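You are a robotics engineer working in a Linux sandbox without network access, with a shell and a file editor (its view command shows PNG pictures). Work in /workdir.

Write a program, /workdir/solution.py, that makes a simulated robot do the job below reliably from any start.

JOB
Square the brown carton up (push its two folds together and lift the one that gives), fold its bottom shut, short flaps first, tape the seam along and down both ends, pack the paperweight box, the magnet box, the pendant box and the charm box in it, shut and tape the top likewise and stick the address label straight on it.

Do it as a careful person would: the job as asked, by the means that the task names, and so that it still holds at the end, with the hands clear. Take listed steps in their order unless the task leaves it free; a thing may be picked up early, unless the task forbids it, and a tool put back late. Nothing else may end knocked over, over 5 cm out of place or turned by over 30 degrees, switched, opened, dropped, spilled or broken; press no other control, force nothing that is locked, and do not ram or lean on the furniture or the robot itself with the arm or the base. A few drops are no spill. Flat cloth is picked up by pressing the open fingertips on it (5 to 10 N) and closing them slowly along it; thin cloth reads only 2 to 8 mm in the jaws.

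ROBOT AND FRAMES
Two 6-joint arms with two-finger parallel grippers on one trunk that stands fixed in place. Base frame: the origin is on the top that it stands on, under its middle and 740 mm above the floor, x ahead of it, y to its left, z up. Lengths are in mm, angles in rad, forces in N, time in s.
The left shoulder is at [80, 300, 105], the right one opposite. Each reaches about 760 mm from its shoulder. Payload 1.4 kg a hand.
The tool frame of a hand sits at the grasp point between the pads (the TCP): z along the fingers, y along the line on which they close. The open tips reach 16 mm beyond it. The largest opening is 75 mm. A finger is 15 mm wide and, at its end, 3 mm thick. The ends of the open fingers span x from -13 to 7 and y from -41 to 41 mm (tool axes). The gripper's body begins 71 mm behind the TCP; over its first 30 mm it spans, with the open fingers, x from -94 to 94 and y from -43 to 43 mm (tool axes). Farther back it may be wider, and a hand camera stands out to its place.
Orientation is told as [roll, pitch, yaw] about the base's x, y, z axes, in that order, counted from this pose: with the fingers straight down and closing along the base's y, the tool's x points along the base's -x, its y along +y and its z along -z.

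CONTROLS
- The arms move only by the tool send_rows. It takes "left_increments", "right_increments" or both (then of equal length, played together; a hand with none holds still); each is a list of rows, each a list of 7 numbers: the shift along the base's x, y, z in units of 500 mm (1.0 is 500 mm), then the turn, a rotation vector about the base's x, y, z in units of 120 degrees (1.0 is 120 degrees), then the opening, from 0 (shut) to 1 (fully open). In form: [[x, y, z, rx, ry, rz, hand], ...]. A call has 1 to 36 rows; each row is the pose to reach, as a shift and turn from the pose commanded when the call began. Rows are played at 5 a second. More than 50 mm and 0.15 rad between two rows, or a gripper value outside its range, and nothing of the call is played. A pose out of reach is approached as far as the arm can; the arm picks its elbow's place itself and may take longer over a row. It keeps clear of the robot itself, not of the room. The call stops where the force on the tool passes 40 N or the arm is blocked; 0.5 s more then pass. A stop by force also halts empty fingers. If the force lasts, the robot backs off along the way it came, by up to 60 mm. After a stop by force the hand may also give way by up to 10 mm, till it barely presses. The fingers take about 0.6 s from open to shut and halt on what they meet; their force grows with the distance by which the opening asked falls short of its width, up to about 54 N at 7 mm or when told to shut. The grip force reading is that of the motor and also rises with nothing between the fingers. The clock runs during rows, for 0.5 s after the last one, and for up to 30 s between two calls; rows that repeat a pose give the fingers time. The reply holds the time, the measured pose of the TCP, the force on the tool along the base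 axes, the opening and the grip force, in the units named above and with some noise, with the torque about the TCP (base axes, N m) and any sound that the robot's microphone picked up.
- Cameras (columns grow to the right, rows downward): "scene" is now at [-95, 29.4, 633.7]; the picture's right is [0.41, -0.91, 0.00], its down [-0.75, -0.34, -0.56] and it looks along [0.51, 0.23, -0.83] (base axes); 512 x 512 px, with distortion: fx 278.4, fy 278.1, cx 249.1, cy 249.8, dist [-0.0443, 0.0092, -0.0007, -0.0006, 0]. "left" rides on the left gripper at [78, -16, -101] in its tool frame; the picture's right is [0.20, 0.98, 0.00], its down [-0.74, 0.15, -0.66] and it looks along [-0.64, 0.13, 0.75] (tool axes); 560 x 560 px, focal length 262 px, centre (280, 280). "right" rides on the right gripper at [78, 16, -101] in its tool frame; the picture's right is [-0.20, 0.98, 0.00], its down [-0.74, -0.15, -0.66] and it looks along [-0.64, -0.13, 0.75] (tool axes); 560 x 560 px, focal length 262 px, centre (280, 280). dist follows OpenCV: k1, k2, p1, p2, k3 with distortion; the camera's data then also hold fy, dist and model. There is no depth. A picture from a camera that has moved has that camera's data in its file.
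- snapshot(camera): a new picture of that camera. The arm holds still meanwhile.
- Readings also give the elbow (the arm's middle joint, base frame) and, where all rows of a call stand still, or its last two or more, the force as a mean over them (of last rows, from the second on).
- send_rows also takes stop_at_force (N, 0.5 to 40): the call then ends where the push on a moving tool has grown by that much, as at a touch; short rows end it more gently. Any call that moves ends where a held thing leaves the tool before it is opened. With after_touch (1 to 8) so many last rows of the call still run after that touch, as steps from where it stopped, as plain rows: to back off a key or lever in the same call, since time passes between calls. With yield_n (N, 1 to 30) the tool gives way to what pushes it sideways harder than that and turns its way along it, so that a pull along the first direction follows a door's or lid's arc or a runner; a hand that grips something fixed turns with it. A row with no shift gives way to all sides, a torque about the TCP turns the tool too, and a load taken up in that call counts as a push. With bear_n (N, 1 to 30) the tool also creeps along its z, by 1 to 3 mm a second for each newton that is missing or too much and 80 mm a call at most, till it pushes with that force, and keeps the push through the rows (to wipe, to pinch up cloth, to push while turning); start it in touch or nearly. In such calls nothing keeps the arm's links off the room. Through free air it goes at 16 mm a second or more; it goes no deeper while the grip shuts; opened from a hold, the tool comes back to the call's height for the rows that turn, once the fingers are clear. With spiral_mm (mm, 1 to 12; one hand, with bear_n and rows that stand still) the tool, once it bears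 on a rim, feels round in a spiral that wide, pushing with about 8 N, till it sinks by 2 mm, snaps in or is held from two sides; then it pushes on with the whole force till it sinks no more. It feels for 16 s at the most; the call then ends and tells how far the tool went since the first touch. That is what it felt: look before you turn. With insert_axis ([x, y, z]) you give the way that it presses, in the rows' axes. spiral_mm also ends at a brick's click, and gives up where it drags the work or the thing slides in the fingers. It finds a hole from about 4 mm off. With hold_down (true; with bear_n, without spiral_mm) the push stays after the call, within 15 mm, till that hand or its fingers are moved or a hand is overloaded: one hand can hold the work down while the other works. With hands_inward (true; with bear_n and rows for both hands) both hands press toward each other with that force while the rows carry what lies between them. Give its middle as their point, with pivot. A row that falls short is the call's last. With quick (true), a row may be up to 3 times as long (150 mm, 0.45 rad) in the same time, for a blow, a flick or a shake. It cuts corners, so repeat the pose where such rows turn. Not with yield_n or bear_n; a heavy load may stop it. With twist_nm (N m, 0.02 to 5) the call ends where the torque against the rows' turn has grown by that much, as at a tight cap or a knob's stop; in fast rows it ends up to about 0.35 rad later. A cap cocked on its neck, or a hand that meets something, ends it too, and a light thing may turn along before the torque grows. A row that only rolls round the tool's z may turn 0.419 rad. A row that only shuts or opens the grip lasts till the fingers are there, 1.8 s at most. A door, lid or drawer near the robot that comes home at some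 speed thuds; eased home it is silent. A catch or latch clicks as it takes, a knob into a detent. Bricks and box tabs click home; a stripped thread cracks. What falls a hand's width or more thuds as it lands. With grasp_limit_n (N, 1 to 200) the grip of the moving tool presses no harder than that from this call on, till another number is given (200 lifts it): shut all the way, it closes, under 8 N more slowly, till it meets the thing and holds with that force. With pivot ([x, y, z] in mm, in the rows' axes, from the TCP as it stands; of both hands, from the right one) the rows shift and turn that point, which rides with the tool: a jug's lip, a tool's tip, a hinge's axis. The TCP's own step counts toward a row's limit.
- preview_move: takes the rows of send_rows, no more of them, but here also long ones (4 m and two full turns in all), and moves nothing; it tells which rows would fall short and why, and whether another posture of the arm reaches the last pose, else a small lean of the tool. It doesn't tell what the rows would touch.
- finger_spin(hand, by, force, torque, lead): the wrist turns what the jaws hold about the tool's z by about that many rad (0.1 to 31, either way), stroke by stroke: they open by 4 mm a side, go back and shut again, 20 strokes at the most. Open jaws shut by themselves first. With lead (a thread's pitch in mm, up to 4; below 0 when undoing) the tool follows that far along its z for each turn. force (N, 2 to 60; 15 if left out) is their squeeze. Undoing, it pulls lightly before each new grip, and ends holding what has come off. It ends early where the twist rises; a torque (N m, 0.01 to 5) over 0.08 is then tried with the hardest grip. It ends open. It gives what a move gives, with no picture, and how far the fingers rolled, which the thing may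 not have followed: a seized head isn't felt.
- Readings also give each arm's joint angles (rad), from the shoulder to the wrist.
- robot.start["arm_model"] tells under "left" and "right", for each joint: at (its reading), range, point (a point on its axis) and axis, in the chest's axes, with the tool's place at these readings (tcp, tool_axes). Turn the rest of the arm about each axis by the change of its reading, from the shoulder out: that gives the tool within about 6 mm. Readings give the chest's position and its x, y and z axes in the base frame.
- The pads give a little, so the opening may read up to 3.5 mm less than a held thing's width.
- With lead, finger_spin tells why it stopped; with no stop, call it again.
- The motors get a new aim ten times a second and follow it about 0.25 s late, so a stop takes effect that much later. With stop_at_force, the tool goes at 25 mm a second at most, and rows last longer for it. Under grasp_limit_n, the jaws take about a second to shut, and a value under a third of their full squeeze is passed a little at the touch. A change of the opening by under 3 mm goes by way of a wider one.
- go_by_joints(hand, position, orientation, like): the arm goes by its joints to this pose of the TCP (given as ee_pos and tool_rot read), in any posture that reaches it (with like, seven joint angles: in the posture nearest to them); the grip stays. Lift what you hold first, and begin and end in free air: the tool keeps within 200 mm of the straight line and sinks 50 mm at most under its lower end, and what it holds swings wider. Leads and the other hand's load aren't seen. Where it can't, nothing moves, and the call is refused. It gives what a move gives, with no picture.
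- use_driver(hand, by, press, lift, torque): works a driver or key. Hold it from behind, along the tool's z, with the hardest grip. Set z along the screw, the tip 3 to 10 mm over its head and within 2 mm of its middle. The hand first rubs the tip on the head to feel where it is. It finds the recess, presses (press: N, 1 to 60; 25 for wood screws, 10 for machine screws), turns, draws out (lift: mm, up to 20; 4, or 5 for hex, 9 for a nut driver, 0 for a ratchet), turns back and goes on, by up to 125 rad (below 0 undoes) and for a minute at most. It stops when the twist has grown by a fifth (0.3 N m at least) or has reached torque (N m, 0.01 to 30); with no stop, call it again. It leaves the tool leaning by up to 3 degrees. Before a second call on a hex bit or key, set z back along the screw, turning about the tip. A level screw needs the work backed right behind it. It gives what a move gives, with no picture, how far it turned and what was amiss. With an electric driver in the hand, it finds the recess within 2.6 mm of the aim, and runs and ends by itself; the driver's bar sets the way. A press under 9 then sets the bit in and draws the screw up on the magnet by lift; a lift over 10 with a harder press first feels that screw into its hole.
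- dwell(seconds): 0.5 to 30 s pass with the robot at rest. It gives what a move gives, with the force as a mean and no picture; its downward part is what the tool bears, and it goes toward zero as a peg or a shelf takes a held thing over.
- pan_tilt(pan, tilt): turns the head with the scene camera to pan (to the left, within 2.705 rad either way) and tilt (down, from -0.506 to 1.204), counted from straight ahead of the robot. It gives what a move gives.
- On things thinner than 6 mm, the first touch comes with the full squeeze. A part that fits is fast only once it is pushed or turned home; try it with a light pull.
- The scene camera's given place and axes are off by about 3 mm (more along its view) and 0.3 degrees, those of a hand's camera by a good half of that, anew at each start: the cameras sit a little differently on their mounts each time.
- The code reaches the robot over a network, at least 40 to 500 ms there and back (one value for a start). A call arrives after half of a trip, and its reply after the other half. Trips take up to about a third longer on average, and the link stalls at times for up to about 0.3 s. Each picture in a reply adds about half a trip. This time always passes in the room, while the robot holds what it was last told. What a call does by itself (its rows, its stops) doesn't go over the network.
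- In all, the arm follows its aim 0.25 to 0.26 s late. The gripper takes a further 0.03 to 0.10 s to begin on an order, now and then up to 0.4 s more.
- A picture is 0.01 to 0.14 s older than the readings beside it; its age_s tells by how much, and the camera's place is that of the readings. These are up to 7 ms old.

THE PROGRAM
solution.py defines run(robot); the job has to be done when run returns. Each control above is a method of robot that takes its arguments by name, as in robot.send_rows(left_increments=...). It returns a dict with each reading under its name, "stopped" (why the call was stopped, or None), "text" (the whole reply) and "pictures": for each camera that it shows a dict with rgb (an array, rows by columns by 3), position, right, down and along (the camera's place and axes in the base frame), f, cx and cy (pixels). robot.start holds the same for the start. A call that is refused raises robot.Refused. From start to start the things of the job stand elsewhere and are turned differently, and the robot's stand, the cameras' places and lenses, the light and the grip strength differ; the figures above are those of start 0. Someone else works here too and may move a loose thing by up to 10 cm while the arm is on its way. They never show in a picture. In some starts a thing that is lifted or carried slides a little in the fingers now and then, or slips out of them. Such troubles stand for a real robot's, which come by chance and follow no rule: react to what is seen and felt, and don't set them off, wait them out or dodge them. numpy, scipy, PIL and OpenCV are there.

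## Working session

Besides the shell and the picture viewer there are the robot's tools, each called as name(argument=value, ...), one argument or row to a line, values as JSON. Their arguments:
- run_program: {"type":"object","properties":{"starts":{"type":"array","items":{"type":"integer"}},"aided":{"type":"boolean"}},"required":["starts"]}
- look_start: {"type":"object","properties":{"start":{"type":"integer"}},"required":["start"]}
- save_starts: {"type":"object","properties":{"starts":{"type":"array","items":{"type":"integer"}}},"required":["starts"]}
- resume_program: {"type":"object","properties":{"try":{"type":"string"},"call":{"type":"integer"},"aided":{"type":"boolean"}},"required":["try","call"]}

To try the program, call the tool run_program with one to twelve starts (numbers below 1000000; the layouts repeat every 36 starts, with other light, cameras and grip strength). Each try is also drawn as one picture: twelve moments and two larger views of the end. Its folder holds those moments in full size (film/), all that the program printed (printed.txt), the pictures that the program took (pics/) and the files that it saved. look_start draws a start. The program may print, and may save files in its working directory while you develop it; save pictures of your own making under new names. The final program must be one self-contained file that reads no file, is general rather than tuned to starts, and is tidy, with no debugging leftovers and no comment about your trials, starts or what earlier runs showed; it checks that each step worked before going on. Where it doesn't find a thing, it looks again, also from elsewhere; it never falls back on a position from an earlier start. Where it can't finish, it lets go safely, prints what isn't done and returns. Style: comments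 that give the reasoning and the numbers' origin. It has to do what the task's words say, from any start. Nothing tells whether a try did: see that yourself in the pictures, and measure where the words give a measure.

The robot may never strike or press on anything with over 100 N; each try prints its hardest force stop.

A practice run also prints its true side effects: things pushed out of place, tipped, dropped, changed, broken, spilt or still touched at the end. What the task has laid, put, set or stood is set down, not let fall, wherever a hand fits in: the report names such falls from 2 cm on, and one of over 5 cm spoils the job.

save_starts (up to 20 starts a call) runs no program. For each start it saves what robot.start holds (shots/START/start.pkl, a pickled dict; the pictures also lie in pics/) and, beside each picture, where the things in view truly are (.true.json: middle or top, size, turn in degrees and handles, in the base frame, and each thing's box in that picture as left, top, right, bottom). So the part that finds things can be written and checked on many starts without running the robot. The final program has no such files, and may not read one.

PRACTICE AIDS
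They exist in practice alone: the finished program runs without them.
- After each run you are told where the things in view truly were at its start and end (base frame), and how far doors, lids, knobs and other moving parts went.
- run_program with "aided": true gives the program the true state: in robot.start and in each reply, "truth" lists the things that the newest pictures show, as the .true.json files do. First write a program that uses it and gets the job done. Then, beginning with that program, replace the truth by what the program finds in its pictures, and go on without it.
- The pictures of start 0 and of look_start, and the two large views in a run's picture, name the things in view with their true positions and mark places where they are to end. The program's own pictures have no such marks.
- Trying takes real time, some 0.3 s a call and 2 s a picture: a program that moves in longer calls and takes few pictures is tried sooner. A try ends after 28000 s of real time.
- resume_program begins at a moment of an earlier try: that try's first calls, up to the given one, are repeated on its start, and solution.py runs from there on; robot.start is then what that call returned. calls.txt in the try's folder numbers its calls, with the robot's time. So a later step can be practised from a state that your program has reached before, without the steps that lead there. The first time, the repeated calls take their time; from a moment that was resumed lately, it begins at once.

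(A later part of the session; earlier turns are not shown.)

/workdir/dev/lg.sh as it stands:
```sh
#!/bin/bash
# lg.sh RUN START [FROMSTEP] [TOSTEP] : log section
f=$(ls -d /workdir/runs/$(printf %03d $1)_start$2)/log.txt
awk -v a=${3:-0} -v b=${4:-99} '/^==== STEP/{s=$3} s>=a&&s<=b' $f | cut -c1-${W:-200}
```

resume_program(
  try="092_start110",
  call=119,
  aided=true,
)

```text
start 110: the program ran to its end; ended at 526 s after 208 calls; force stops 0; side effects: order goods was pushed out of place; picture: runs/102_start110/film.png
truly, at the start (base frame, mm): paperweight box middle [362.0, -132.0, 28.0], turned 105.0 degrees; brown carton inside top [346.0, 175.0, 74.0], turned 94.0 degrees; magnet box middle [340.0, -35.0, 28.0], turned 97.0 degrees; pendant box middle [264.0, -154.0, 28.0], turned 100.0 degrees; charm box middle [242.0, -56.0, 28.0], turned 108.0 degrees; address label middle [319.0, 660.0, 75.0], turned 121.0 degrees; brown carton back bottom flap middle [378.0, 317.0, 11.0], turned to 0.0 degrees (shut 90.0, open 0.0); brown carton back wall middle [292.0, 312.0, 11.0], turned to 178.0 degrees (shut 90.0, open 0.0); brown carton front bottom flap middle [388.0, 178.0, 2.0], turned to 0.0 degrees (shut 90.0, open 0.0); brown carton left bottom flap middle [386.0, 147.0, 8.0], turned to 0.0 degrees (shut 90.0, open 0.0); brown carton left wall middle [303.0, 142.0, 8.0], turned to 2.0 degrees (shut 90.0, open 0.0); brown carton back top flap middle [206.0, 306.0, 11.0], turned to 0.0 degrees (shut 90.0, open 0.0); goods board middle [302.0, -94.0, 4.0], turned 102.0 degrees; brown carton front top flap middle [215.0, 166.0, 2.0], turned to 0.0 degrees (shut 90.0, open 0.0); brown carton left top flap middle [221.0, 136.0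, 8.0], turned to 0.0 degrees (shut 90.0, open 0.0); red tape gun middle [224.0, 468.0, 29.0], turned -176.0 degrees
truly, at the end (base frame, mm): paperweight box middle [383.0, -365.0, 28.0], turned 111.0 degrees; brown carton inside top [346.0, 111.0, 74.0], turned 91.0 degrees; magnet box middle [352.0, -269.0, 28.0], turned 103.0 degrees; pendant box middle [287.0, -395.0, 28.0], turned 106.0 degrees; charm box middle [257.0, -300.0, 28.0], turned 114.0 degrees; address label middle [319.0, 660.0, 75.0], turned 121.0 degrees; red tape gun middle [224.0, 468.0, 29.0], turned -176.0 degrees; goods board middle [320.0, -332.0, 4.0], turned 108.0 degrees; brown carton back wall middle [299.0, 250.0, 16.0], turned to 175.8 degrees (shut 90.0, open 0.0); brown carton back bottom flap middle [385.0, 252.0, 16.0], turned to 0.2 degrees (shut 90.0, open 0.0); brown carton back top flap middle [213.0, 248.0, 16.0], turned to 0.1 degrees (shut 90.0, open 0.0); label feeder middle [297.0, 647.0, 38.0], turned 121.0 degrees; brown carton front bottom flap middle [388.0, 112.0, 2.0], turned to 1.1 degrees (shut 90.0, open 0.0); brown carton front top flap middle [215.0, 109.0, 2.0], turned to -0.0 degrees (shut 90.0, open 0.0); brown carton left wall middle [302.0, 80.0, 11.0], turned to 4.2 degrees (shut 90.0, open 0.0); brown carton left bottom flap middle [385.0, 82.0, 12.0], turned to -1.2 degrees (shut 90.0, open 0.0)
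truly, parts that move: brown carton back bottom flap turns from 90 (shut) to 0 (open) degrees: 0 at the start, 0 to 0.6 on the way, 0.2 at the end; brown carton back wall turns from 90 (shut) to 0 (open) degrees: 178 at the start, 145.1 to 178 on the way, 175.8 at the end; brown carton front bottom flap turns from 90 (shut) to 0 (open) degrees: 0 at the start, 0 to 2.7 on the way, 1.1 at the end; brown carton left bottom flap turns from 90 (shut) to 0 (open) degrees: 0 at the start, -2.1 to 0 on the way, -1.2 at the end; brown carton left wall turns from 90 (shut) to 0 (open) degrees: 2 at the start, 2 to 34.9 on the way, 4.2 at the end; brown carton back top flap turns from 90 (shut) to 0 (open) degrees: 0 at the start, 0 to 0.1 on the way, 0.1 at the end; brown carton front top flap turns from 90 (shut) to 0 (open) degrees: 0 at the start, -0.1 to 0.1 on the way, -0 at the end; brown carton left top flap turns from 90 (shut) to 0 (open) degrees: 0 at the start, 0 to 0.5 on the way, 0.4 at the end
```

```bash
cd /workdir && W=170 dev/lg.sh 102 110 | grep -E "TRUE|FAILED|REVIEW|carton \[|open_carton:1[45]|raise_walls|set_creases|STEP|END" | tail -n +9 | head -75
```

```text
REVIEW flat
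   carton [281. 126.] [90.] | [281. 137.  11.] a=-86 ez=[-100.   -7.    3.] th=2 
==== STEP 3 squaring the carton up
148 SEE lay_flat_carton:76 carton [280. 125.] [90.] ov 0.96 | true [276. 121.  14.] a=-88 ez=[-100.   -4.   -2.] th=9 
153 CONFIRM carton [279. 124.] [90.] ov 0.97 was [280. 125.] [90.]
160 SEE lay_flat_carton:76 carton [297. 104.] [92.] ov 0.98 | true [295. 104.  10.] a=-88 ez=[-100.   -4.    0.] th=4 
165 CONFIRM carton [297. 104.] [91.] ov 0.98 was [297. 104.] [92.]
    TRUE 170 [298. 130.  10.] a=-88 ez=[-100.   -4.    2.] th=2 
170 282s open_carton:142 L [293 286 11] off[-1 -5 3] 3d F[-0 12 -0] g17 R [298 -42 -1] off[-0 1 1] 0d F[-2 -9 6] g0
    TRUE 172 [298. 129.  23.] a=-88 ez=[-100.   -4.    2.] th=2 
172 284s open_carton:144 L [295 285 35] off[1 -6 2] 3d F[0 13 -0] g15 R [298 -41 -1] off[-0 1 2] 0d F[-2 -13  6] g0
    TRUE 174 [299. 129.  24.] a=-88 ez=[-100.   -4.    2.] th=2 
174 286s open_carton:144 L [295 284 38] off[1 -7 5] 3d F[-2 14 2] g15 R [298 -40 -0] off[-0 2 2] 1d F[-1 -15  6] g0
    TRUE 176 [299. 129.  24.] a=-88 ez=[-100.   -4.    2.] th=2 
176 288s open_carton:144 L [294 283 38] off[0 -8 5] 3d F[-2 18 2] g15 R [298 -40  0] off[-0 3 3] 1d F[-3 -20  4] g0
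    TRUE 178 [301. 125.  45.] a=-88 ez=[-100.   -3.    2.] th=2 
178 291s open_carton:147 L [299 278 80] off[4 5 -3] 3d F[-1 17 3] g13 R [299 -40 -0] off[0 2 2] 1d F[-1 -16  2] g0
FAILED square_up:191 open_carton:149 check:27 Trouble: the fold does not give
REVIEW flat
   carton [297. 143.] [89.] | [294. 156.  10.] a=-85 ez=[-99.  -9.   6.] th=4 
==== STEP 3 squaring the carton up
196 SEE lay_flat_carton:76 carton [297. 143.] [89.] ov 0.98 | true [296. 142.  10.] a=-90 ez=[-100.   -0.    0.] th=4 
201 CONFIRM carton [298. 142.] [90.] ov 0.99 was [297. 143.] [89.]
208 SEE lay_flat_carton:76 carton [304. 126.] [90.] ov 0.98 | true [302. 126.  10.] a=-89 ez=[-100.   -2.   -0.] th=4 
213 CONFIRM carton [304. 125.] [90.] ov 0.98 was [304. 126.] [90.]
FAILED square_up:191 open_carton:128 check:27 Trouble: the folds are not between the fingers
REVIEW flat
   carton [306. 154.] [90.] | [302. 165.   9.] a=-86 ez=[-100.   -8.    1.] th=5 
==== STEP 3 squaring the carton up
233 SEE lay_flat_carton:76 carton [305. 154.] [90.] ov 0.97 | true [304. 153.  10.] a=-89 ez=[-100.   -2.    0.] th=5 
238 CONFIRM carton [305. 153.] [90.] ov 0.98 was [305. 154.] [90.]
245 SEE lay_flat_carton:76 carton [306. 124.] [91.] ov 0.98 | true [304. 124.  10.] a=-89 ez=[-100.   -2.    0.] th=4 
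250 CONFIRM carton [305. 124.] [90.] ov 0.98 was [306. 124.] [91.]
    TRUE 255 [305. 150.   9.] a=-89 ez=[-100.   -3.    2.] th=2 
255 419s open_carton:142 L [305 308 10] off[-0 -4 2] 2d F[0 10 1] g16 R [303 -22 -2] off[-1 1 1] 0d F[0 -8 6] g0
    TRUE 257 [305. 149.  21.] a=-89 ez=[-100.   -3.    3.] th=2 
257 421s open_carton:144 L [305 307 33] off[0 -5 0] 3d F[-0 10 0] g14 R [303 -21 -1] off[-1 1 1] 0d F[2 -11  4] g0
    TRUE 259 [305. 149.  22.] a=-89 ez=[-100.   -3.    3.] th=2 
259 423s open_carton:144 L [305 306 34] off[-0 -6 1] 3d F[-1 14 1] g14 R [303 -20 -0] off[-0 2 2] 0d F[-2 -13  4] g0
    TRUE 261 [305. 149.  22.] a=-89 ez=[-100.   -3.    2.] th=2 
261 425s open_carton:144 L [305 305 35] off[-0 -6 3] 3d F[2 21 2] g14 R [302 -20  0] off[-1 3 3] 1d F[-2 -20  4] g0
    TRUE 263 [305. 149.  22.] a=-89 ez=[-100.   -3.    2.] th=2 
263 427s open_carton:144 L [304 304 35] off[-1 -7 3] 3d F[1 22 1] g14 R [302 -19  1] off[-1 4 3] 1d F[1 -22  5] g0
    TRUE 265 [309. 145.  43.] a=-90 ez=[-100.   -1.    3.] th=2 
265 429s open_carton:147 L [312 299 76] off[6 6 -5] 3d F[-0 16 2] g12 R [303 -20  0] off[-0 2 3] 1d F[-3 -14  2] g0
FAILED square_up:191 open_carton:149 check:27 Trouble: the fold does not give
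REVIEW flat
   carton [304. 159.] [89.] | [301. 170.  10.] a=-86 ez=[-100.   -6.    5.] th=4 
==== STEP 3 squaring the carton up
281 SEE lay_flat_carton:76 carton [304. 158.] [89.] ov 0.97 | true [302. 157.  10.] a=-90 ez=[-100.    1.   -0.] th=4 
286 CONFIRM carton [305. 158.] [89.] ov 0.98 was [304. 158.] [89.]
293 SEE lay_flat_carton:76 carton [306. 142.] [91.] ov 0.98 | true [304. 142.  10.] a=-88 ez=[-100.   -4.   -0.] th=4 
298 CONFIRM carton [306. 142.] [91.] ov 0.98 was [306. 142.] [91.]
    TRUE 303 [304. 169.   9.] a=-87 ez=[-100.   -5.    2.] th=2 
303 493s open_carton:142 L [301 327 10] off[-1 -5 2] 2d F[-1 10 0] g15 R [306 -3 -1] off[-0 1 1] 0d F[-0 -9 7] g0
    TRUE 305 [304. 168.  22.] a=-87 ez=[-100.   -5.    2.] th=2 
305 495s open_carton:144 L [301 326 35] off[-1 -6 2] 2d F[-1 13 0] g13 R [306 -2 -1] off[-0 1 1] 0d F[-1 -11  7] g0
    TRUE 307 [304. 168.  22.] a=-87 ez=[-100.   -5.    2.] th=2 
307 497s open_carton:144 L [301 325 35] off[-1 -6 2] 2d F[0 14 2] g13 R [306 -1 -0] off[-1 2 2] 0d F[0 -16  4] g0
    TRUE 309 [304. 168.  22.] a=-87 ez=[-100.   -5.    2.] th=2 
309 499s open_carton:144 L [301 325 36] off[-2 -7 3] 2d F[0 20 2] g13 R [306 -1  0] off[-1 3 3] 1d F[-1 -19  3] g0
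    TRUE 311 [306. 164.  44.] a=-88 ez=[-100.   -4.    2.] th=2 
311 502s open_carton:147 L [306 318 78] off[4 5 -4] 3d F[-0 16 3] g12 R [307 -2  0] off[0 2 2] 0d F[-2 -14  0] g0
FAILED square_up:191 open_carton:149 check:27 Trouble: the fold does not give
END [300. 180.  10.] a=-89 ez=[-100.   -2.   -0.] th=4 
```

```bash
cd /workdir && wc -l src/*.py && cat src/e_carton.py
```

```text
   476 src/a_core.py
   336 src/b_sight.py
   120 src/c_things.py
   194 src/d_bench.py
   428 src/e_carton.py
   440 src/f_tools.py
    82 src/g_run.py
  2076 total


# ---------------------------------------------------------------- sliding flat things

def drag(bench, names, fingertips, way, z, force):
    """Slides a flat thing of height z through a list of poses. fingertips(pose) gives the aims that press on it."""
    arms = bench.arms

    def stage(pose, height=z, push=0):
        return {h: a.but(height * UP, push=-push * UP) for h, a in fingertips(pose).items()}

    arms.travel(**stage(way[0], z + 75))
    arms.settle(LEVEL, **stage(way[0], z + 55))
    bench.confirm(names, *([] if bench.bent and 'carton' in names else fingertips(way[0])))     # from close by it isn't flat
    bench.home.setdefault(names[0], way[0])
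    arms.follow(stage(way[0]), stage(way[0], push=force / 2), speed=80)
    check(all(arms.point(h)[2] < z + 12 for h in fingertips(way[0])), 'a finger has landed on something else')
    arms.follow(*(stage(pose, push=force) for pose in way), speed=90)
    goal = stage(way[-1], push=force)
    for _ in range(2):          # the drag bends the arms back by 10 to 20 mm
        arms.move(**{h: arms.aim[h].but((a.p - arms.point(h)) * LEVEL) for h, a in goal.items()}, speed=80)
    arms.move(**{h: a.but(p=arms.point(h), push=0 * X) for h, a in goal.items()})
    arms.move(**stage(way[-1], z + 75))


def slide_board(bench, goal):
    """With goods on it, the board is pressed by the shut fingers in the gap between them, and may turn as it likes.
    Empty, it is pressed by the open fingers, which also turn it."""
    arms = bench.arms
    for attempt in range(4):
        goods = [name for name in GOODS if name in bench.pose]
        for name in goods:
            bench.see(name)
        start = bench.see('board').copy()
        end = np.r_[goal[:2], start[2] if goods else goal[2]]
        if norm(start[:2] - end[:2]) < 18 and abs(start[2] - end[2]) < 10 * DEG:
            return
        check(attempt < 3, 'the board does not slide')

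        def fingertips(pose, x, y, k):
            return {'right': Aim(at(pose, x, y), down(pose[2] + k * np.pi / 2), 0 if goods else 75)}

        def cost(spot):
            aim = fingertips(start, *spot)['right']
            finger = np.array([(*aim.but(30 * UP).p - back * aim.R[:, 0], 0) for back in (0, 20)])     # it flares backward
            gap = min([30] + [arms.blocks[name].gaps(finger).min() for name in goods])
            return 10 * (30 - gap) ** 2 + norm(spot[:2]) ** 2 / 2 + arms.crowding(
                *({'right': fingertips(p, *spot)['right'].but(8 * UP)} for p in (start, end)), touching=('board', *GOODS))

        spot = min(((x, y, k) for x in range(-12, 13, 6) for y in range(-12, 13, 6) for k in range(4)), key=cost)
        drag(bench, ['board', *goods], lambda pose: fingertips(pose, *spot), [start, end], 8, 14)       # at 4 N only the fingers slide
        bench.note('board', end)
        for name in goods:
            bench.note(name, bench.pose[name][:3] + (end - start) * LEVEL)


def fold_tips(pose, lean=42):
    """Fingertips on the table 14 mm outside the flat carton's folds, leaning in. The left jaws, one above the
    other, are 7 mm open to catch the fold that gives."""
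    a = pose[2]
    return {'left': Aim(at(pose, FLAT / 2 + 14, 0, 3), down(a + 285 * DEG, 45 * DEG, a + 195 * DEG), 7),
            'right': Aim(at(pose, -FLAT / 2 - 14, 0, 2), down(a - 115 * DEG, lean * DEG, a - 25 * DEG), 0)}


def lay_flat_carton(bench):
    """Slides the flat carton in front of the robot, with the fold that gives on the left. That also presses it
    flat again if an attempt to open it has failed."""
    arms = bench.arms

    def tightness(pose, *size):
        return 10 * max(20 - bench.room(plain_block(pose, pose[2], *size, 11), 'carton'), 0) ** 2

    goal = min((vec(x, y, np.pi / 2) for x in (285, 305) for y in range(-260, 141, 20)),
               key=lambda p: tightness(p, FLAT, OPEN) + arms.crowding(fold_tips(p), touching=('carton',)) + abs(p[1] + 40) + p[0])
    for attempt in range(9):
        start = bench.see('carton').copy()
        to_turn = wrap(goal[2] - start[2])
        if norm(start[:2] - goal[:2]) < 20 and abs(to_turn) < 6 * DEG and (attempt or not bench.bent):
            return
        check(attempt < 8, 'the flat carton does not slide into place')
        end = np.r_[goal[:2], start[2] + np.clip(to_turn, -45 * DEG, 45 * DEG)]
        if abs(to_turn) > 25 * DEG:         # it is turned where its corners have room to swing
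            end[:2] = min(((x, y) for x in (285, 305, 325) for y in range(-260, 141, 20)), key=lambda p: norm(p - goal[:2]) + sum(
                tightness(vec(*p, a), FLAT, OPEN) for a in np.linspace(start[2], start[2] + to_turn, 7)))
        far = norm(end[:2] - start[:2]) > 120       # then it first comes away from its neighbours
        way = [start, np.r_[(start[:2] + end[:2]) / 2, start[2] + (end[2] - start[2]) * (0 if far else .5)], end]

        def fingertip(hand, pose, x, y, yaw):
            p = at(pose, x, y)
            return Aim(p, down(bearing(hand, p) + yaw, .25, bearing(hand, p)), 0)

        def stages(**spots):
            return [{h: fingertip(h, pose, *spot).but(11 * UP) for h, spot in spots.items()} for pose in way]

        spots = [(x, y, yaw) for x in (-130, -65, 0, 65, 130) for y in (-90, 0, 90) for yaw in (-1.2, 0, 1.2)]
        own = {h: {spot: arms.crowding(*stages(**{h: spot}), touching=('carton',), alone=True) for spot in spots} for h in HANDS}
        pairs = sorted(((l, r) for l in spots for r in spots if norm(vec(*l[:2]) - r[:2]) > 180),
                       key=lambda p: own['left'][p[0]] + own['right'][p[1]] + norm(np.add(*p)[:2]) + 20 * abs(np.array(p)[:, 2]).sum())
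        pair = min(pairs[:60], key=lambda p: arms.crowding(*stages(left=p[0], right=p[1]), touching=('carton',)) // 30)
        drag(bench, ['carton'], lambda pose: {h: fingertip(h, pose, *spot) for h, spot in zip(HANDS, pair)}, way, 10, 8)
        bench.note('carton', end)


# ---------------------------------------------------------------- squaring the carton up

def open_carton(bench):
    """Pushes the folds together and lifts the left one, till the short walls stand upright."""
    arms, pose = bench.arms, bench.pose['carton']
    tips, u = fold_tips(pose, 12), heading(pose[2])
    wide = 20 * bench.bent          # a fold that has given once stands up to 20 mm high, so the upper jaw is raised
    raised = wide / 2 * unit(UP - u)
    tips['left'] = tips['left'].but(raised + wide / 3 * u, gap=7 + wide)
    arms.travel(**{h: a.but(60 * UP) for h, a in tips.items()})
    extra = arms.settle(LEVEL, **{h: a.but(20 * UP) for h, a in tips.items()})
    bench.confirm(['carton'], within=10)
    arms.move(**{h: a.but(extra[h], push=-2 * UP) for h, a in tips.items()}, speed=80)
    left, right = (tips[h].but(p=arms.point(h)) for h in HANDS)
    check(max(left.p[2] - raised[2], right.p[2]) < 9, 'a finger has landed on the carton')
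    right.p[2] = min(right.p[2], 0)

    # The right finger slides the carton till its other fold is between the left jaws. It stands steeply for that,
    # or it would dig into the table, and only then leans out of the rising wall's way.
    arms.move(left=left.but(push=-2 * UP), right=[right.but(push=-1.5 * UP), right.but((36 + wide / 3) * u, push=u - 1.5 * UP)], speed=50)
    tips = fold_tips(pose)
    arms.move(left=left.but(-raised, gap=7, push=-2 * UP), right=tips['right'].but(p=arms.point('right'), push=2 * u - 5 * UP), rest=1)
    left, right = (tips[h].but(p=arms.point(h)) for h in HANDS)
    shut = norm(left.p - right.p)
    check(abs(shut - FLAT - 8) < 14, 'the folds are not between the fingers')
    drift = max(bench.work_y() - 40 - (right.p + LONG / 2 * u)[1], 0) * Y        # into the left hand's easy reach
    middle = right.p + (LONG / 2 + 12) * u          # of the wall that stays down
    bench.maybe = [('flat', pose)] + [('tube', np.r_[middle[:2], pose[2], angle * DEG]) for angle in (25, 60)]

    def stage(angle, force, lift):
        shift = drift * np.clip((angle - 30) / 60, 0, 1)
        fold = left.p + 140 * ((np.cos(angle * DEG) - 1) * u + np.sin(angle * DEG) * UP) + lift * UP
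        push = force * unit(fold - right.p)
        return {'left': left.but(p=fold + shift, push=-push), 'right': right.but(shift, push=push - np.interp(angle, (0, 50), (7, 2.2)) * UP)}

    def closed_by():
        return shut - norm(arms.point('left') - arms.point('right'))

    arms.follow(stage(0, 10, 0))
    for force in (12, 16, 20, 24):      # the creases give at about 15 N
        arms.follow(stage(0, force, 25), speed=100)
        if closed_by() > 8:
            break
    arms.follow(stage(30, 14, 4), speed=100)
    bench.bent |= closed_by() > 12
    check(closed_by() > 12, 'the fold does not give')
    arms.follow(stage(50, 10, 4), stage(70, 8, 4), stage(90, 6, 4), speed=90)
    check(abs(shut - closed_by() - np.hypot(LONG, SHORT)) < 27, 'the fold has slipped away')
    bench.form = 'tube'
    bench.note('carton', np.r_[(middle + drift)[:2], pose[2], np.pi / 2])


def corner_aim(pose, angle, push=0 * X, deep=7):
    """The left jaws astride the open carton's upper left corner, with its short walls at an angle in degrees."""
    toward = pose[2] + 195 * DEG
    R = down(toward + np.pi / 2, np.interp(angle, (100, 137), (40, 25)) * DEG, toward)
    return Aim(at(pose, LONG / 2 - 3 + 142 * np.cos(angle * DEG), 0, 2 + 142 * np.sin(angle * DEG)) + deep * R[:, 2], R, 30, push)


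def raise_walls(bench):
    """Brings the walls of a half-open carton upright, with the right finger behind the fold that stays down."""
    arms, pose = bench.arms, bench.pose['carton']
    u, start = heading(pose[2]), min(pose[3] / DEG, 90)
    stop = fold_tips(np.r_[at(pose, (FLAT - LONG) / 2)[:2], pose[2]])['right']
    arms.travel(left=corner_aim(pose, start, deep=-50), right=stop.but(50 * UP - 10 * u))
    extra = arms.settle(left=corner_aim(pose, start, deep=-25))['left']
    arms.move(left=corner_aim(pose, start).but(extra), right=[stop.but(-5 * u), stop.but(8 * u, push=u - 3 * UP)], speed=60)
    check(arms.point('right')[2] < 9, 'a finger has landed on something else')
    arms.move(left=[corner_aim(pose, angle, -np.interp(angle, (10, 70), (8, 3)) * u) for angle in np.linspace(start, 90, 5)],
              right=stop.but(8 * u, push=3 * u - 4 * UP), speed=60)


def set_creases(bench):
    """Card springs back, so the walls are bent on to 137 degrees, from where they come to rest about square."""
    arms, pose = bench.arms, bench.pose['carton']
    u = heading(pose[2])
    arms.move(left=corner_aim(pose, 100, -5 * UP - 2 * u, 10), speed=60)
    right = arms.aim['right'].but(push=0 * X)
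    arms.move(right=[right.but(-15 * u + 10 * UP), right.but(-45 * u + 60 * UP), right.but(-130 * u + 110 * UP)])
    arms.move(left=[corner_aim(pose, angle, -4 * UP - 1.5 * u) for angle in (112, 124, 137)], speed=60, rest=1)
    arms.move(left=[corner_aim(pose, 115, deep=0), corner_aim(pose, 95, deep=-20), corner_aim(pose, 95, deep=-80)], speed=70)
    bench.note('carton', pose - vec(*25 * u[:2], 0, 0))


def square_up(bench):
    if bench.form == 'flat':
        lay_flat_carton(bench)
        open_carton(bench)
    else:
        raise_walls(bench)
    set_creases(bench)
    check(abs(bench.see('carton')[3] - np.pi / 2) < 22 * DEG, 'the carton has not stayed open')


# ---------------------------------------------------------------- turning the carton over

def plan_tumble(arms, start, ends, half, angles, rolls, bias):
    """The most convenient of the ends, and for each hand a list of aims with the directions in which they press.
    One hand turns the carton with two open fingertips; the other's shut tip is a pivot. A place is the point
    between the hands, the heading across their line, and how far the carton has been turned about it."""

    def aim_at(hand, place, roll, slant):
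        point, (a, turned) = vec(*place[:3]), place[3:]
        e, n, s = heading(a), heading(a + np.pi / 2), SIDE[hand]
        inward = -s * unit(2 * half * n + bias * turn(turned * DEG * n) @ UP)
        if roll is None:
            return Aim(point - half * inward, down(a, slant[0] * DEG, a - s * slant[1] * DEG), 0), inward
        R = turn((roll + turned) * DEG * n) @ frame(-s * n * np.cos(slant * DEG) + e * np.sin(slant * DEG), e)
        return Aim(point - (half + 7.5 * abs(np.sin(slant * DEG))) * inward, R, 50), inward     # on the tips' edges

    @functools.lru_cache(None)
    def cost(hand, spot, roll, slant, out):
        aim, inward = aim_at(hand, (*spot, 0), roll, slant)
        return arms.crowding({hand: aim.but(-out * inward)}, touching=('carton',), alone=True)

    def plan(hand, roll, places):
        """A turning hand may slant anew at each place, about its two tips; the pivot keeps one lean."""
        slants = list(itertools.product((55, 45), (75, 55))) if roll is None else (9, -4, 22, -17, 35, -30)
        costs = np.array([[3 * i + cost(hand, place[:4], roll and roll + place[4], slant, 25 * (place in (places[0], places[-1])))
                           for i, slant in enumerate(slants)] for place in places])
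        best = [costs.sum(0).argmin()] * len(places) if roll is None else costs.argmin(1)
        return costs[range(len(places)), best].sum(), [(hand, place, roll, slants[i]) for place, i in zip(places, best)]

    options = []
    for end, (active, passive), angle, away in itertools.product(ends, (HANDS, HANDS[::-1]), angles, (14, 20)):
        # High enough for the corners, 167 mm out, to clear the table; the turning hand points away from its foot.
        middle = 335, end[1], 183, SIDE[active] * away * DEG
        places = [(*start, 0), (*start + 25 * np.eye(4)[2], 0), *((*middle, angle * k / 6) for k in range(7)),
                  (*end + 25 * np.eye(4)[2], angle), (*end, angle)]
        pivot_cost, pivot = plan(passive, None, places)
        for roll in rolls:
            if 10 < roll + angle < 230:     # the wrist's range
                turning_cost, turning = plan(active, roll, places)
                options.append((pivot_cost + turning_cost + 3 * away, end, {active: turning, passive: pivot}))
    print('tumble', [(round(o[0]), *[(h, w[0][2], round(w[-1][1][4]), round(w[3][1][3] / DEG), int(o[1][1])) for h, w in o[2].items()][0]) for o in sorted(options, key=lambda o: o[0])[:4]])  #DEV
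    _, end, ways = min(options, key=lambda option: option[0])
    return end, {h: [aim_at(*step) for step in way] for h, way in ways.items()}


def tumble(bench, start, ends, half, angles, rolls, squeeze, bias=0.):
    """Clamps the carton by its left and right wall, half mm from its middle, turns it by one of the angles (degrees)
    about the line between the hands, and sets it down at one of the ends, which it returns. With the left hand
    higher by bias, the squeeze keeps the creases open."""
    arms, squeeze = bench.arms, squeeze + 2 * min(bench.tries, 2)
    end, ways = plan_tumble(arms, start, ends, half, angles, rolls, bias)
    last = len(ways['left']) - 1

    def stage(k, force=0., out=0., rise=0.):
        return {h: way[k][0].but(rise * UP - out * way[k][1], push=force * way[k][1] + .5 * UP * (0 < k < last))
                for h, way in ways.items()}

    def spread():
        return norm(arms.point('left') - arms.point('right')) - norm(stage(0)['left'].p - stage(0)['right'].p)

    arms.travel(**stage(0, out=28))
    arms.settle(**stage(0, out=14))
    bench.confirm(['carton'])
    arms.follow(stage(0, 2), speed=60)
    out = np.clip(spread() / 2, -6, 6)
    arms.follow(stage(0, squeeze, out))
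    squeezed = spread()
    check(abs(squeezed) < 16, 'the carton is not between the hands')
    arms.follow(*(stage(k, squeeze, out) for k in range(1, last)), speed=110)
    held = abs(spread() - squeezed) < 14
    arms.follow(stage(last, squeeze, out, -3), speed=50, rest=1)
    arms.follow(stage(last, 0, out), stage(last, 0, 32, 12), speed=80)
    check(held, 'the carton has slipped from the hands')
    return end


def stand_on_top_flaps(bench):
    """Turns the open carton so that its bottom flaps, which lie away from the robot, point up. It is held above its
    middle and toward these flaps, for the hands to clear the table before and after. The two open fingertips lie
    across their wall more than along it, which keeps the carton square."""
    if bench.form == 'upturned':        # a failed attempt may leave it standing, or let its walls sink
        return
    if bench.form == 'flat' or abs(bench.pose['carton'][3] - np.pi / 2) > 22 * DEG:
        square_up(bench)
    x, y, a, slope = bench.pose['carton']
    over, ahead = 24, 16
    z = (SHORT + CARD) / 2 + over
    ends = [vec(305 - over, y, OPEN / 2 + ahead, 0) for y in bench.work_y() + vec(0, -20, -45)]
    ends = ends[:1] + [end for end in ends[1:] if bench.room(plain_block((305, end[1]), 0, SHORT, LONG, 0), 'carton') > 25]
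    bench.maybe = [('upturned', vec(305, ends[0][1], np.pi / 2, 0, 0, 0, 0)), ('flat', np.r_[at((x, y, a), (FLAT - LONG) / 2)[:2], a])]
    end = tumble(bench, vec(*at((x, y, a), z / np.tan(slope), -ahead, z), a - np.pi / 2), ends, (LONG + CARD) / 2,
                 [-90], range(135, 226, 15), 9, 12)
    bench.form = 'upturned'
    bench.note('carton', (end[0] + over, end[1], np.pi / 2, 0, 0, 0, 0))
    bench.arms.travel(**PARK)
    bench.see('carton')


def turn_upright(bench):
    """Turns the carton from its top flaps onto its taped bottom. It is held just above the flaps' hinges."""
    place, z = bench.see('carton')[:3], 98
    # A failed attempt may leave it upright already. Its outline is the same then, but there is no tape on top.
    if bench.form == 'upturned' and (not bench.tries or seam_is_taped(bench)):
        ends = [vec(310, bench.work_y() + dy, ON_FLAPS - z, 0) for dy in (0, 35)]
        end = tumble(bench, vec(*place[:2], z, place[2]), ends, (SHORT + CARD) / 2, [180, -180], range(15, 226, 15), 7)
        place = end[[0, 1, 3]]
    bench.form = 'upright'
    bench.note('carton', (*place, 0, 0, 0, 0))
    bench.arms.travel(**PARK)
    bench.see('carton')


def swing(bench, goal):
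    """Pinches a standing long flap and slides the carton to a pose. The hand keeps its lean, or it would tilt it."""
    arms = bench.arms
    for attempt in range(3):
        start = bench.pose['carton'][:3].copy()
        if norm(start[:2] - goal[:2]) < 18 and abs(start[2] - goal[2]) < 5 * DEG:
            return
        check(attempt < 2 or norm((start - goal) * vec(1, 1, 200)) < 45, 'the carton does not turn into place')
        height = bench.box()[0][2] + 42

        def way(side, flip, lean, gap=0):
            return [Aim(at(pose, 0, side * SHORT / 2, height), down(pose[2] + flip, lean), gap)
                    for pose in np.linspace(start, goal, 5)]

        options = [(h, side, flip, lean * DEG) for h in HANDS for side in (1, -1) for flip in (0, np.pi) for lean in (0, 15, 30, 45)]
        hand, *grip = min(options, key=lambda o: 50 * o[3] + arms.crowding(
            *({o[0]: aim} for aim in way(*o[1:])[::2] + [a.back(65) for a in way(*o[1:], 60)[::4]]), touching=('carton',), alone=True))
        other = HANDS[hand == 'left']
        arms.travel(**{other: PARK[other], hand: way(*grip, 60)[0].back(65)})
        arms.move(**{hand: way(*grip, 60)[0]}, speed=100)
        arms.grip(hand, 0)
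        pinched = arms.gap(hand) > .8
        if pinched:
            arms.move(**{hand: way(*grip)[1:]})
            arms.settle(LEVEL, **{hand: way(*grip)[-1]})
            bench.note('carton', np.r_[goal, bench.pose['carton'][3:]])
        arms.grip(hand, 40)
        arms.move(**{hand: arms.aim[hand].back(65)})
        bench.see('carton')


# ---------------------------------------------------------------- folding the flaps

def flap_aim(hinge, out, angle, radius, R, force, off):
    """A shut fingertip over the outer face of a flap that is folded by an angle in degrees; out is its outward side."""
    face = np.cos(angle * DEG) * out + np.sin(angle * DEG) * UP
    return Aim(hinge + radius * (np.cos(angle * DEG) * UP - np.sin(angle * DEG) * out) + off * face, R, 0, -force * face)


def short_flaps(bench, pose, angles, force=0., off=0., radius=54):
    """Both hands on the short flaps, each at its angle. They push with the very tips, since the fingers' backs are
    slippery, and with the straight flanks outward, so that the grippers pass edgewise between the long flaps."""
    return {h: flap_aim(at(pose, SIDE[h] * LONG / 2, 0, bench.box()[0][2] - 5), SIDE[h] * heading(pose[2]), angle, radius,
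                        down(pose[2] + np.pi * (h == 'left'), np.interp(angle, (0, 90, 130, 172), (58, 45, 33, 3)) * DEG), force, off + 6)
            for h, angle in zip(HANDS, np.broadcast_to(angles, 2))}


def fold_short_flaps(bench):
    """A crease springs back by about 40 %, and the long flaps jam on short ones that stand over 10 degrees open.
    So the short flaps are pushed far down into the carton. That is done one at a time, for the wrists to pass, while
    the other hand steadies the carton, pressing near its own flap's hinge. Goods under the left flap stop it at
    about 120 degrees."""
    arms, pose = bench.arms, bench.pose['carton']

    def aim(hand, angle, force=0., radius=54):
        return short_flaps(bench, pose, angle, force, 0, radius)[hand]

    arms.travel(**short_flaps(bench, pose, 0, off=24))
    bench.confirm(['carton'])
    arms.follow(*(short_flaps(bench, pose, *step) for step in ((0, 0), (20, 2), (45, 2.5), (70, 2.5), (90, 3))), speed=70)
    depth = {}
    for h, other in (HANDS, HANDS[::-1]):
        arms.move(**{other: [aim(other, 65, 0, 42), aim(other, 65, 2, 26), aim(other, 90, 7, 26)]}, speed=80)
        angles = (90, 105, 120, 135) if bench.packed and h == 'left' else (90, 105, 125, 145, 160, 172)
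        arms.move(**{h: [aim(h, 65, 0, 42)] * (h == 'right') + [aim(h, angle, 3) for angle in angles]}, speed=70, rest=1)
        depth[h] = bench.box()[0][2] - 5 - arms.point(h)[2] + 25 * (angles[-1] < 150)
        arms.move(**{h: [aim(h, angle) for angle in angles[-2::-1]]}, speed=90)
    arms.follow(short_flaps(bench, pose, 65), short_flaps(bench, pose, 30, off=30), speed=90)
    arms.move(**{h: arms.aim[h].but(50 * UP + SIDE[h] * 50 * Y) for h in HANDS})
    bench.expect_flaps(0, 85)
    check(min(depth.values()) > 25, 'a short flap has not gone down')
    check(bench.see('carton')[5] > 55 * DEG, 'the short flaps stand open')


def fold_long_flaps(bench):
    """The creases need 7 N to come flat, and then rest about half open."""
    arms = bench.arms
    top, a, e, n = bench.box()

    def aim(hand, angle, force=0., off=0.):
        out = SIDE[hand] * n
        along = -UP - out * np.tan(np.interp(angle, (0, 90), (56, 43)) * DEG) + .18 * (hand == 'right') * e
        return flap_aim(top - 2 * UP + SHORT / 2 * out, out, angle, 52, frame(along, -e), force, off + 4)

    def fold(*hands):
        """Halfway first, which bends the arm by no more than 14 N if the flap jams on a short one."""
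        arms.move(**{h: [aim(h, *step) for step in ((0, 0), (20, 2), (58, 3.5))] for h in hands}, speed=70)
        if max(norm(arms.point(h) - arms.aim[h].p) for h in hands) > 24:
            arms.move(**{h: aim(h, 0, off=30) for h in hands})
            raise Trouble('a long flap jams on a short one')
        arms.move(**{h: [aim(h, 72, 4.5), aim(h, 92, 7)] for h in hands}, speed=70, rest=1)

    if bench.packed:
        # The far short flap could not be overbent, so the left jaws go astride the left long flap: the inner finger
        # holds the short flap down while the right long flap closes over it, and the outer one backs the carton.
        astride = Aim(top + 62 * e + 48 * n - 9 * UP, down(a), 50, -2 * UP)
        above = astride.but(100 * UP + 22 * n, push=0 * X)
        arms.travel(left=above, right=aim('right', 0, off=25))
        arms.move(left=[above.but(-50 * UP - 6 * n), astride.but(10 * n), astride], speed=70)
        try:
            fold('right')
        finally:
            arms.move(left=[above.but(-70 * UP - 7 * n), above])
        arms.travel(left=aim('left', 0, off=25))
        fold('left')
    else:
        arms.travel(**{h: aim(h, 0, off=28) for h in HANDS})
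        fold(*HANDS)
    heights = [arms.point(h)[2] - top[2] for h in HANDS]
    arms.move(**{h: [aim(h, 85), aim(h, 60), aim(h, 30, off=30), aim(h, 30, off=30).back(60)] for h in HANDS}, speed=90)
    bench.expect_flaps(47, 87)
    check(min(bench.see('carton')[3:5]) > 25 * DEG and max(heights) < 14, 'a long flap has not gone down')


def shut(bench):
    """Folds the upper end shut, short flaps first, and leaves the seam heading 15 degrees left of straight ahead,
    where the left arm reaches both its ends with the tape gun."""
    swing(bench, vec(295, bench.work_y(), 15 * DEG))
    fold_long_flaps(bench)
```

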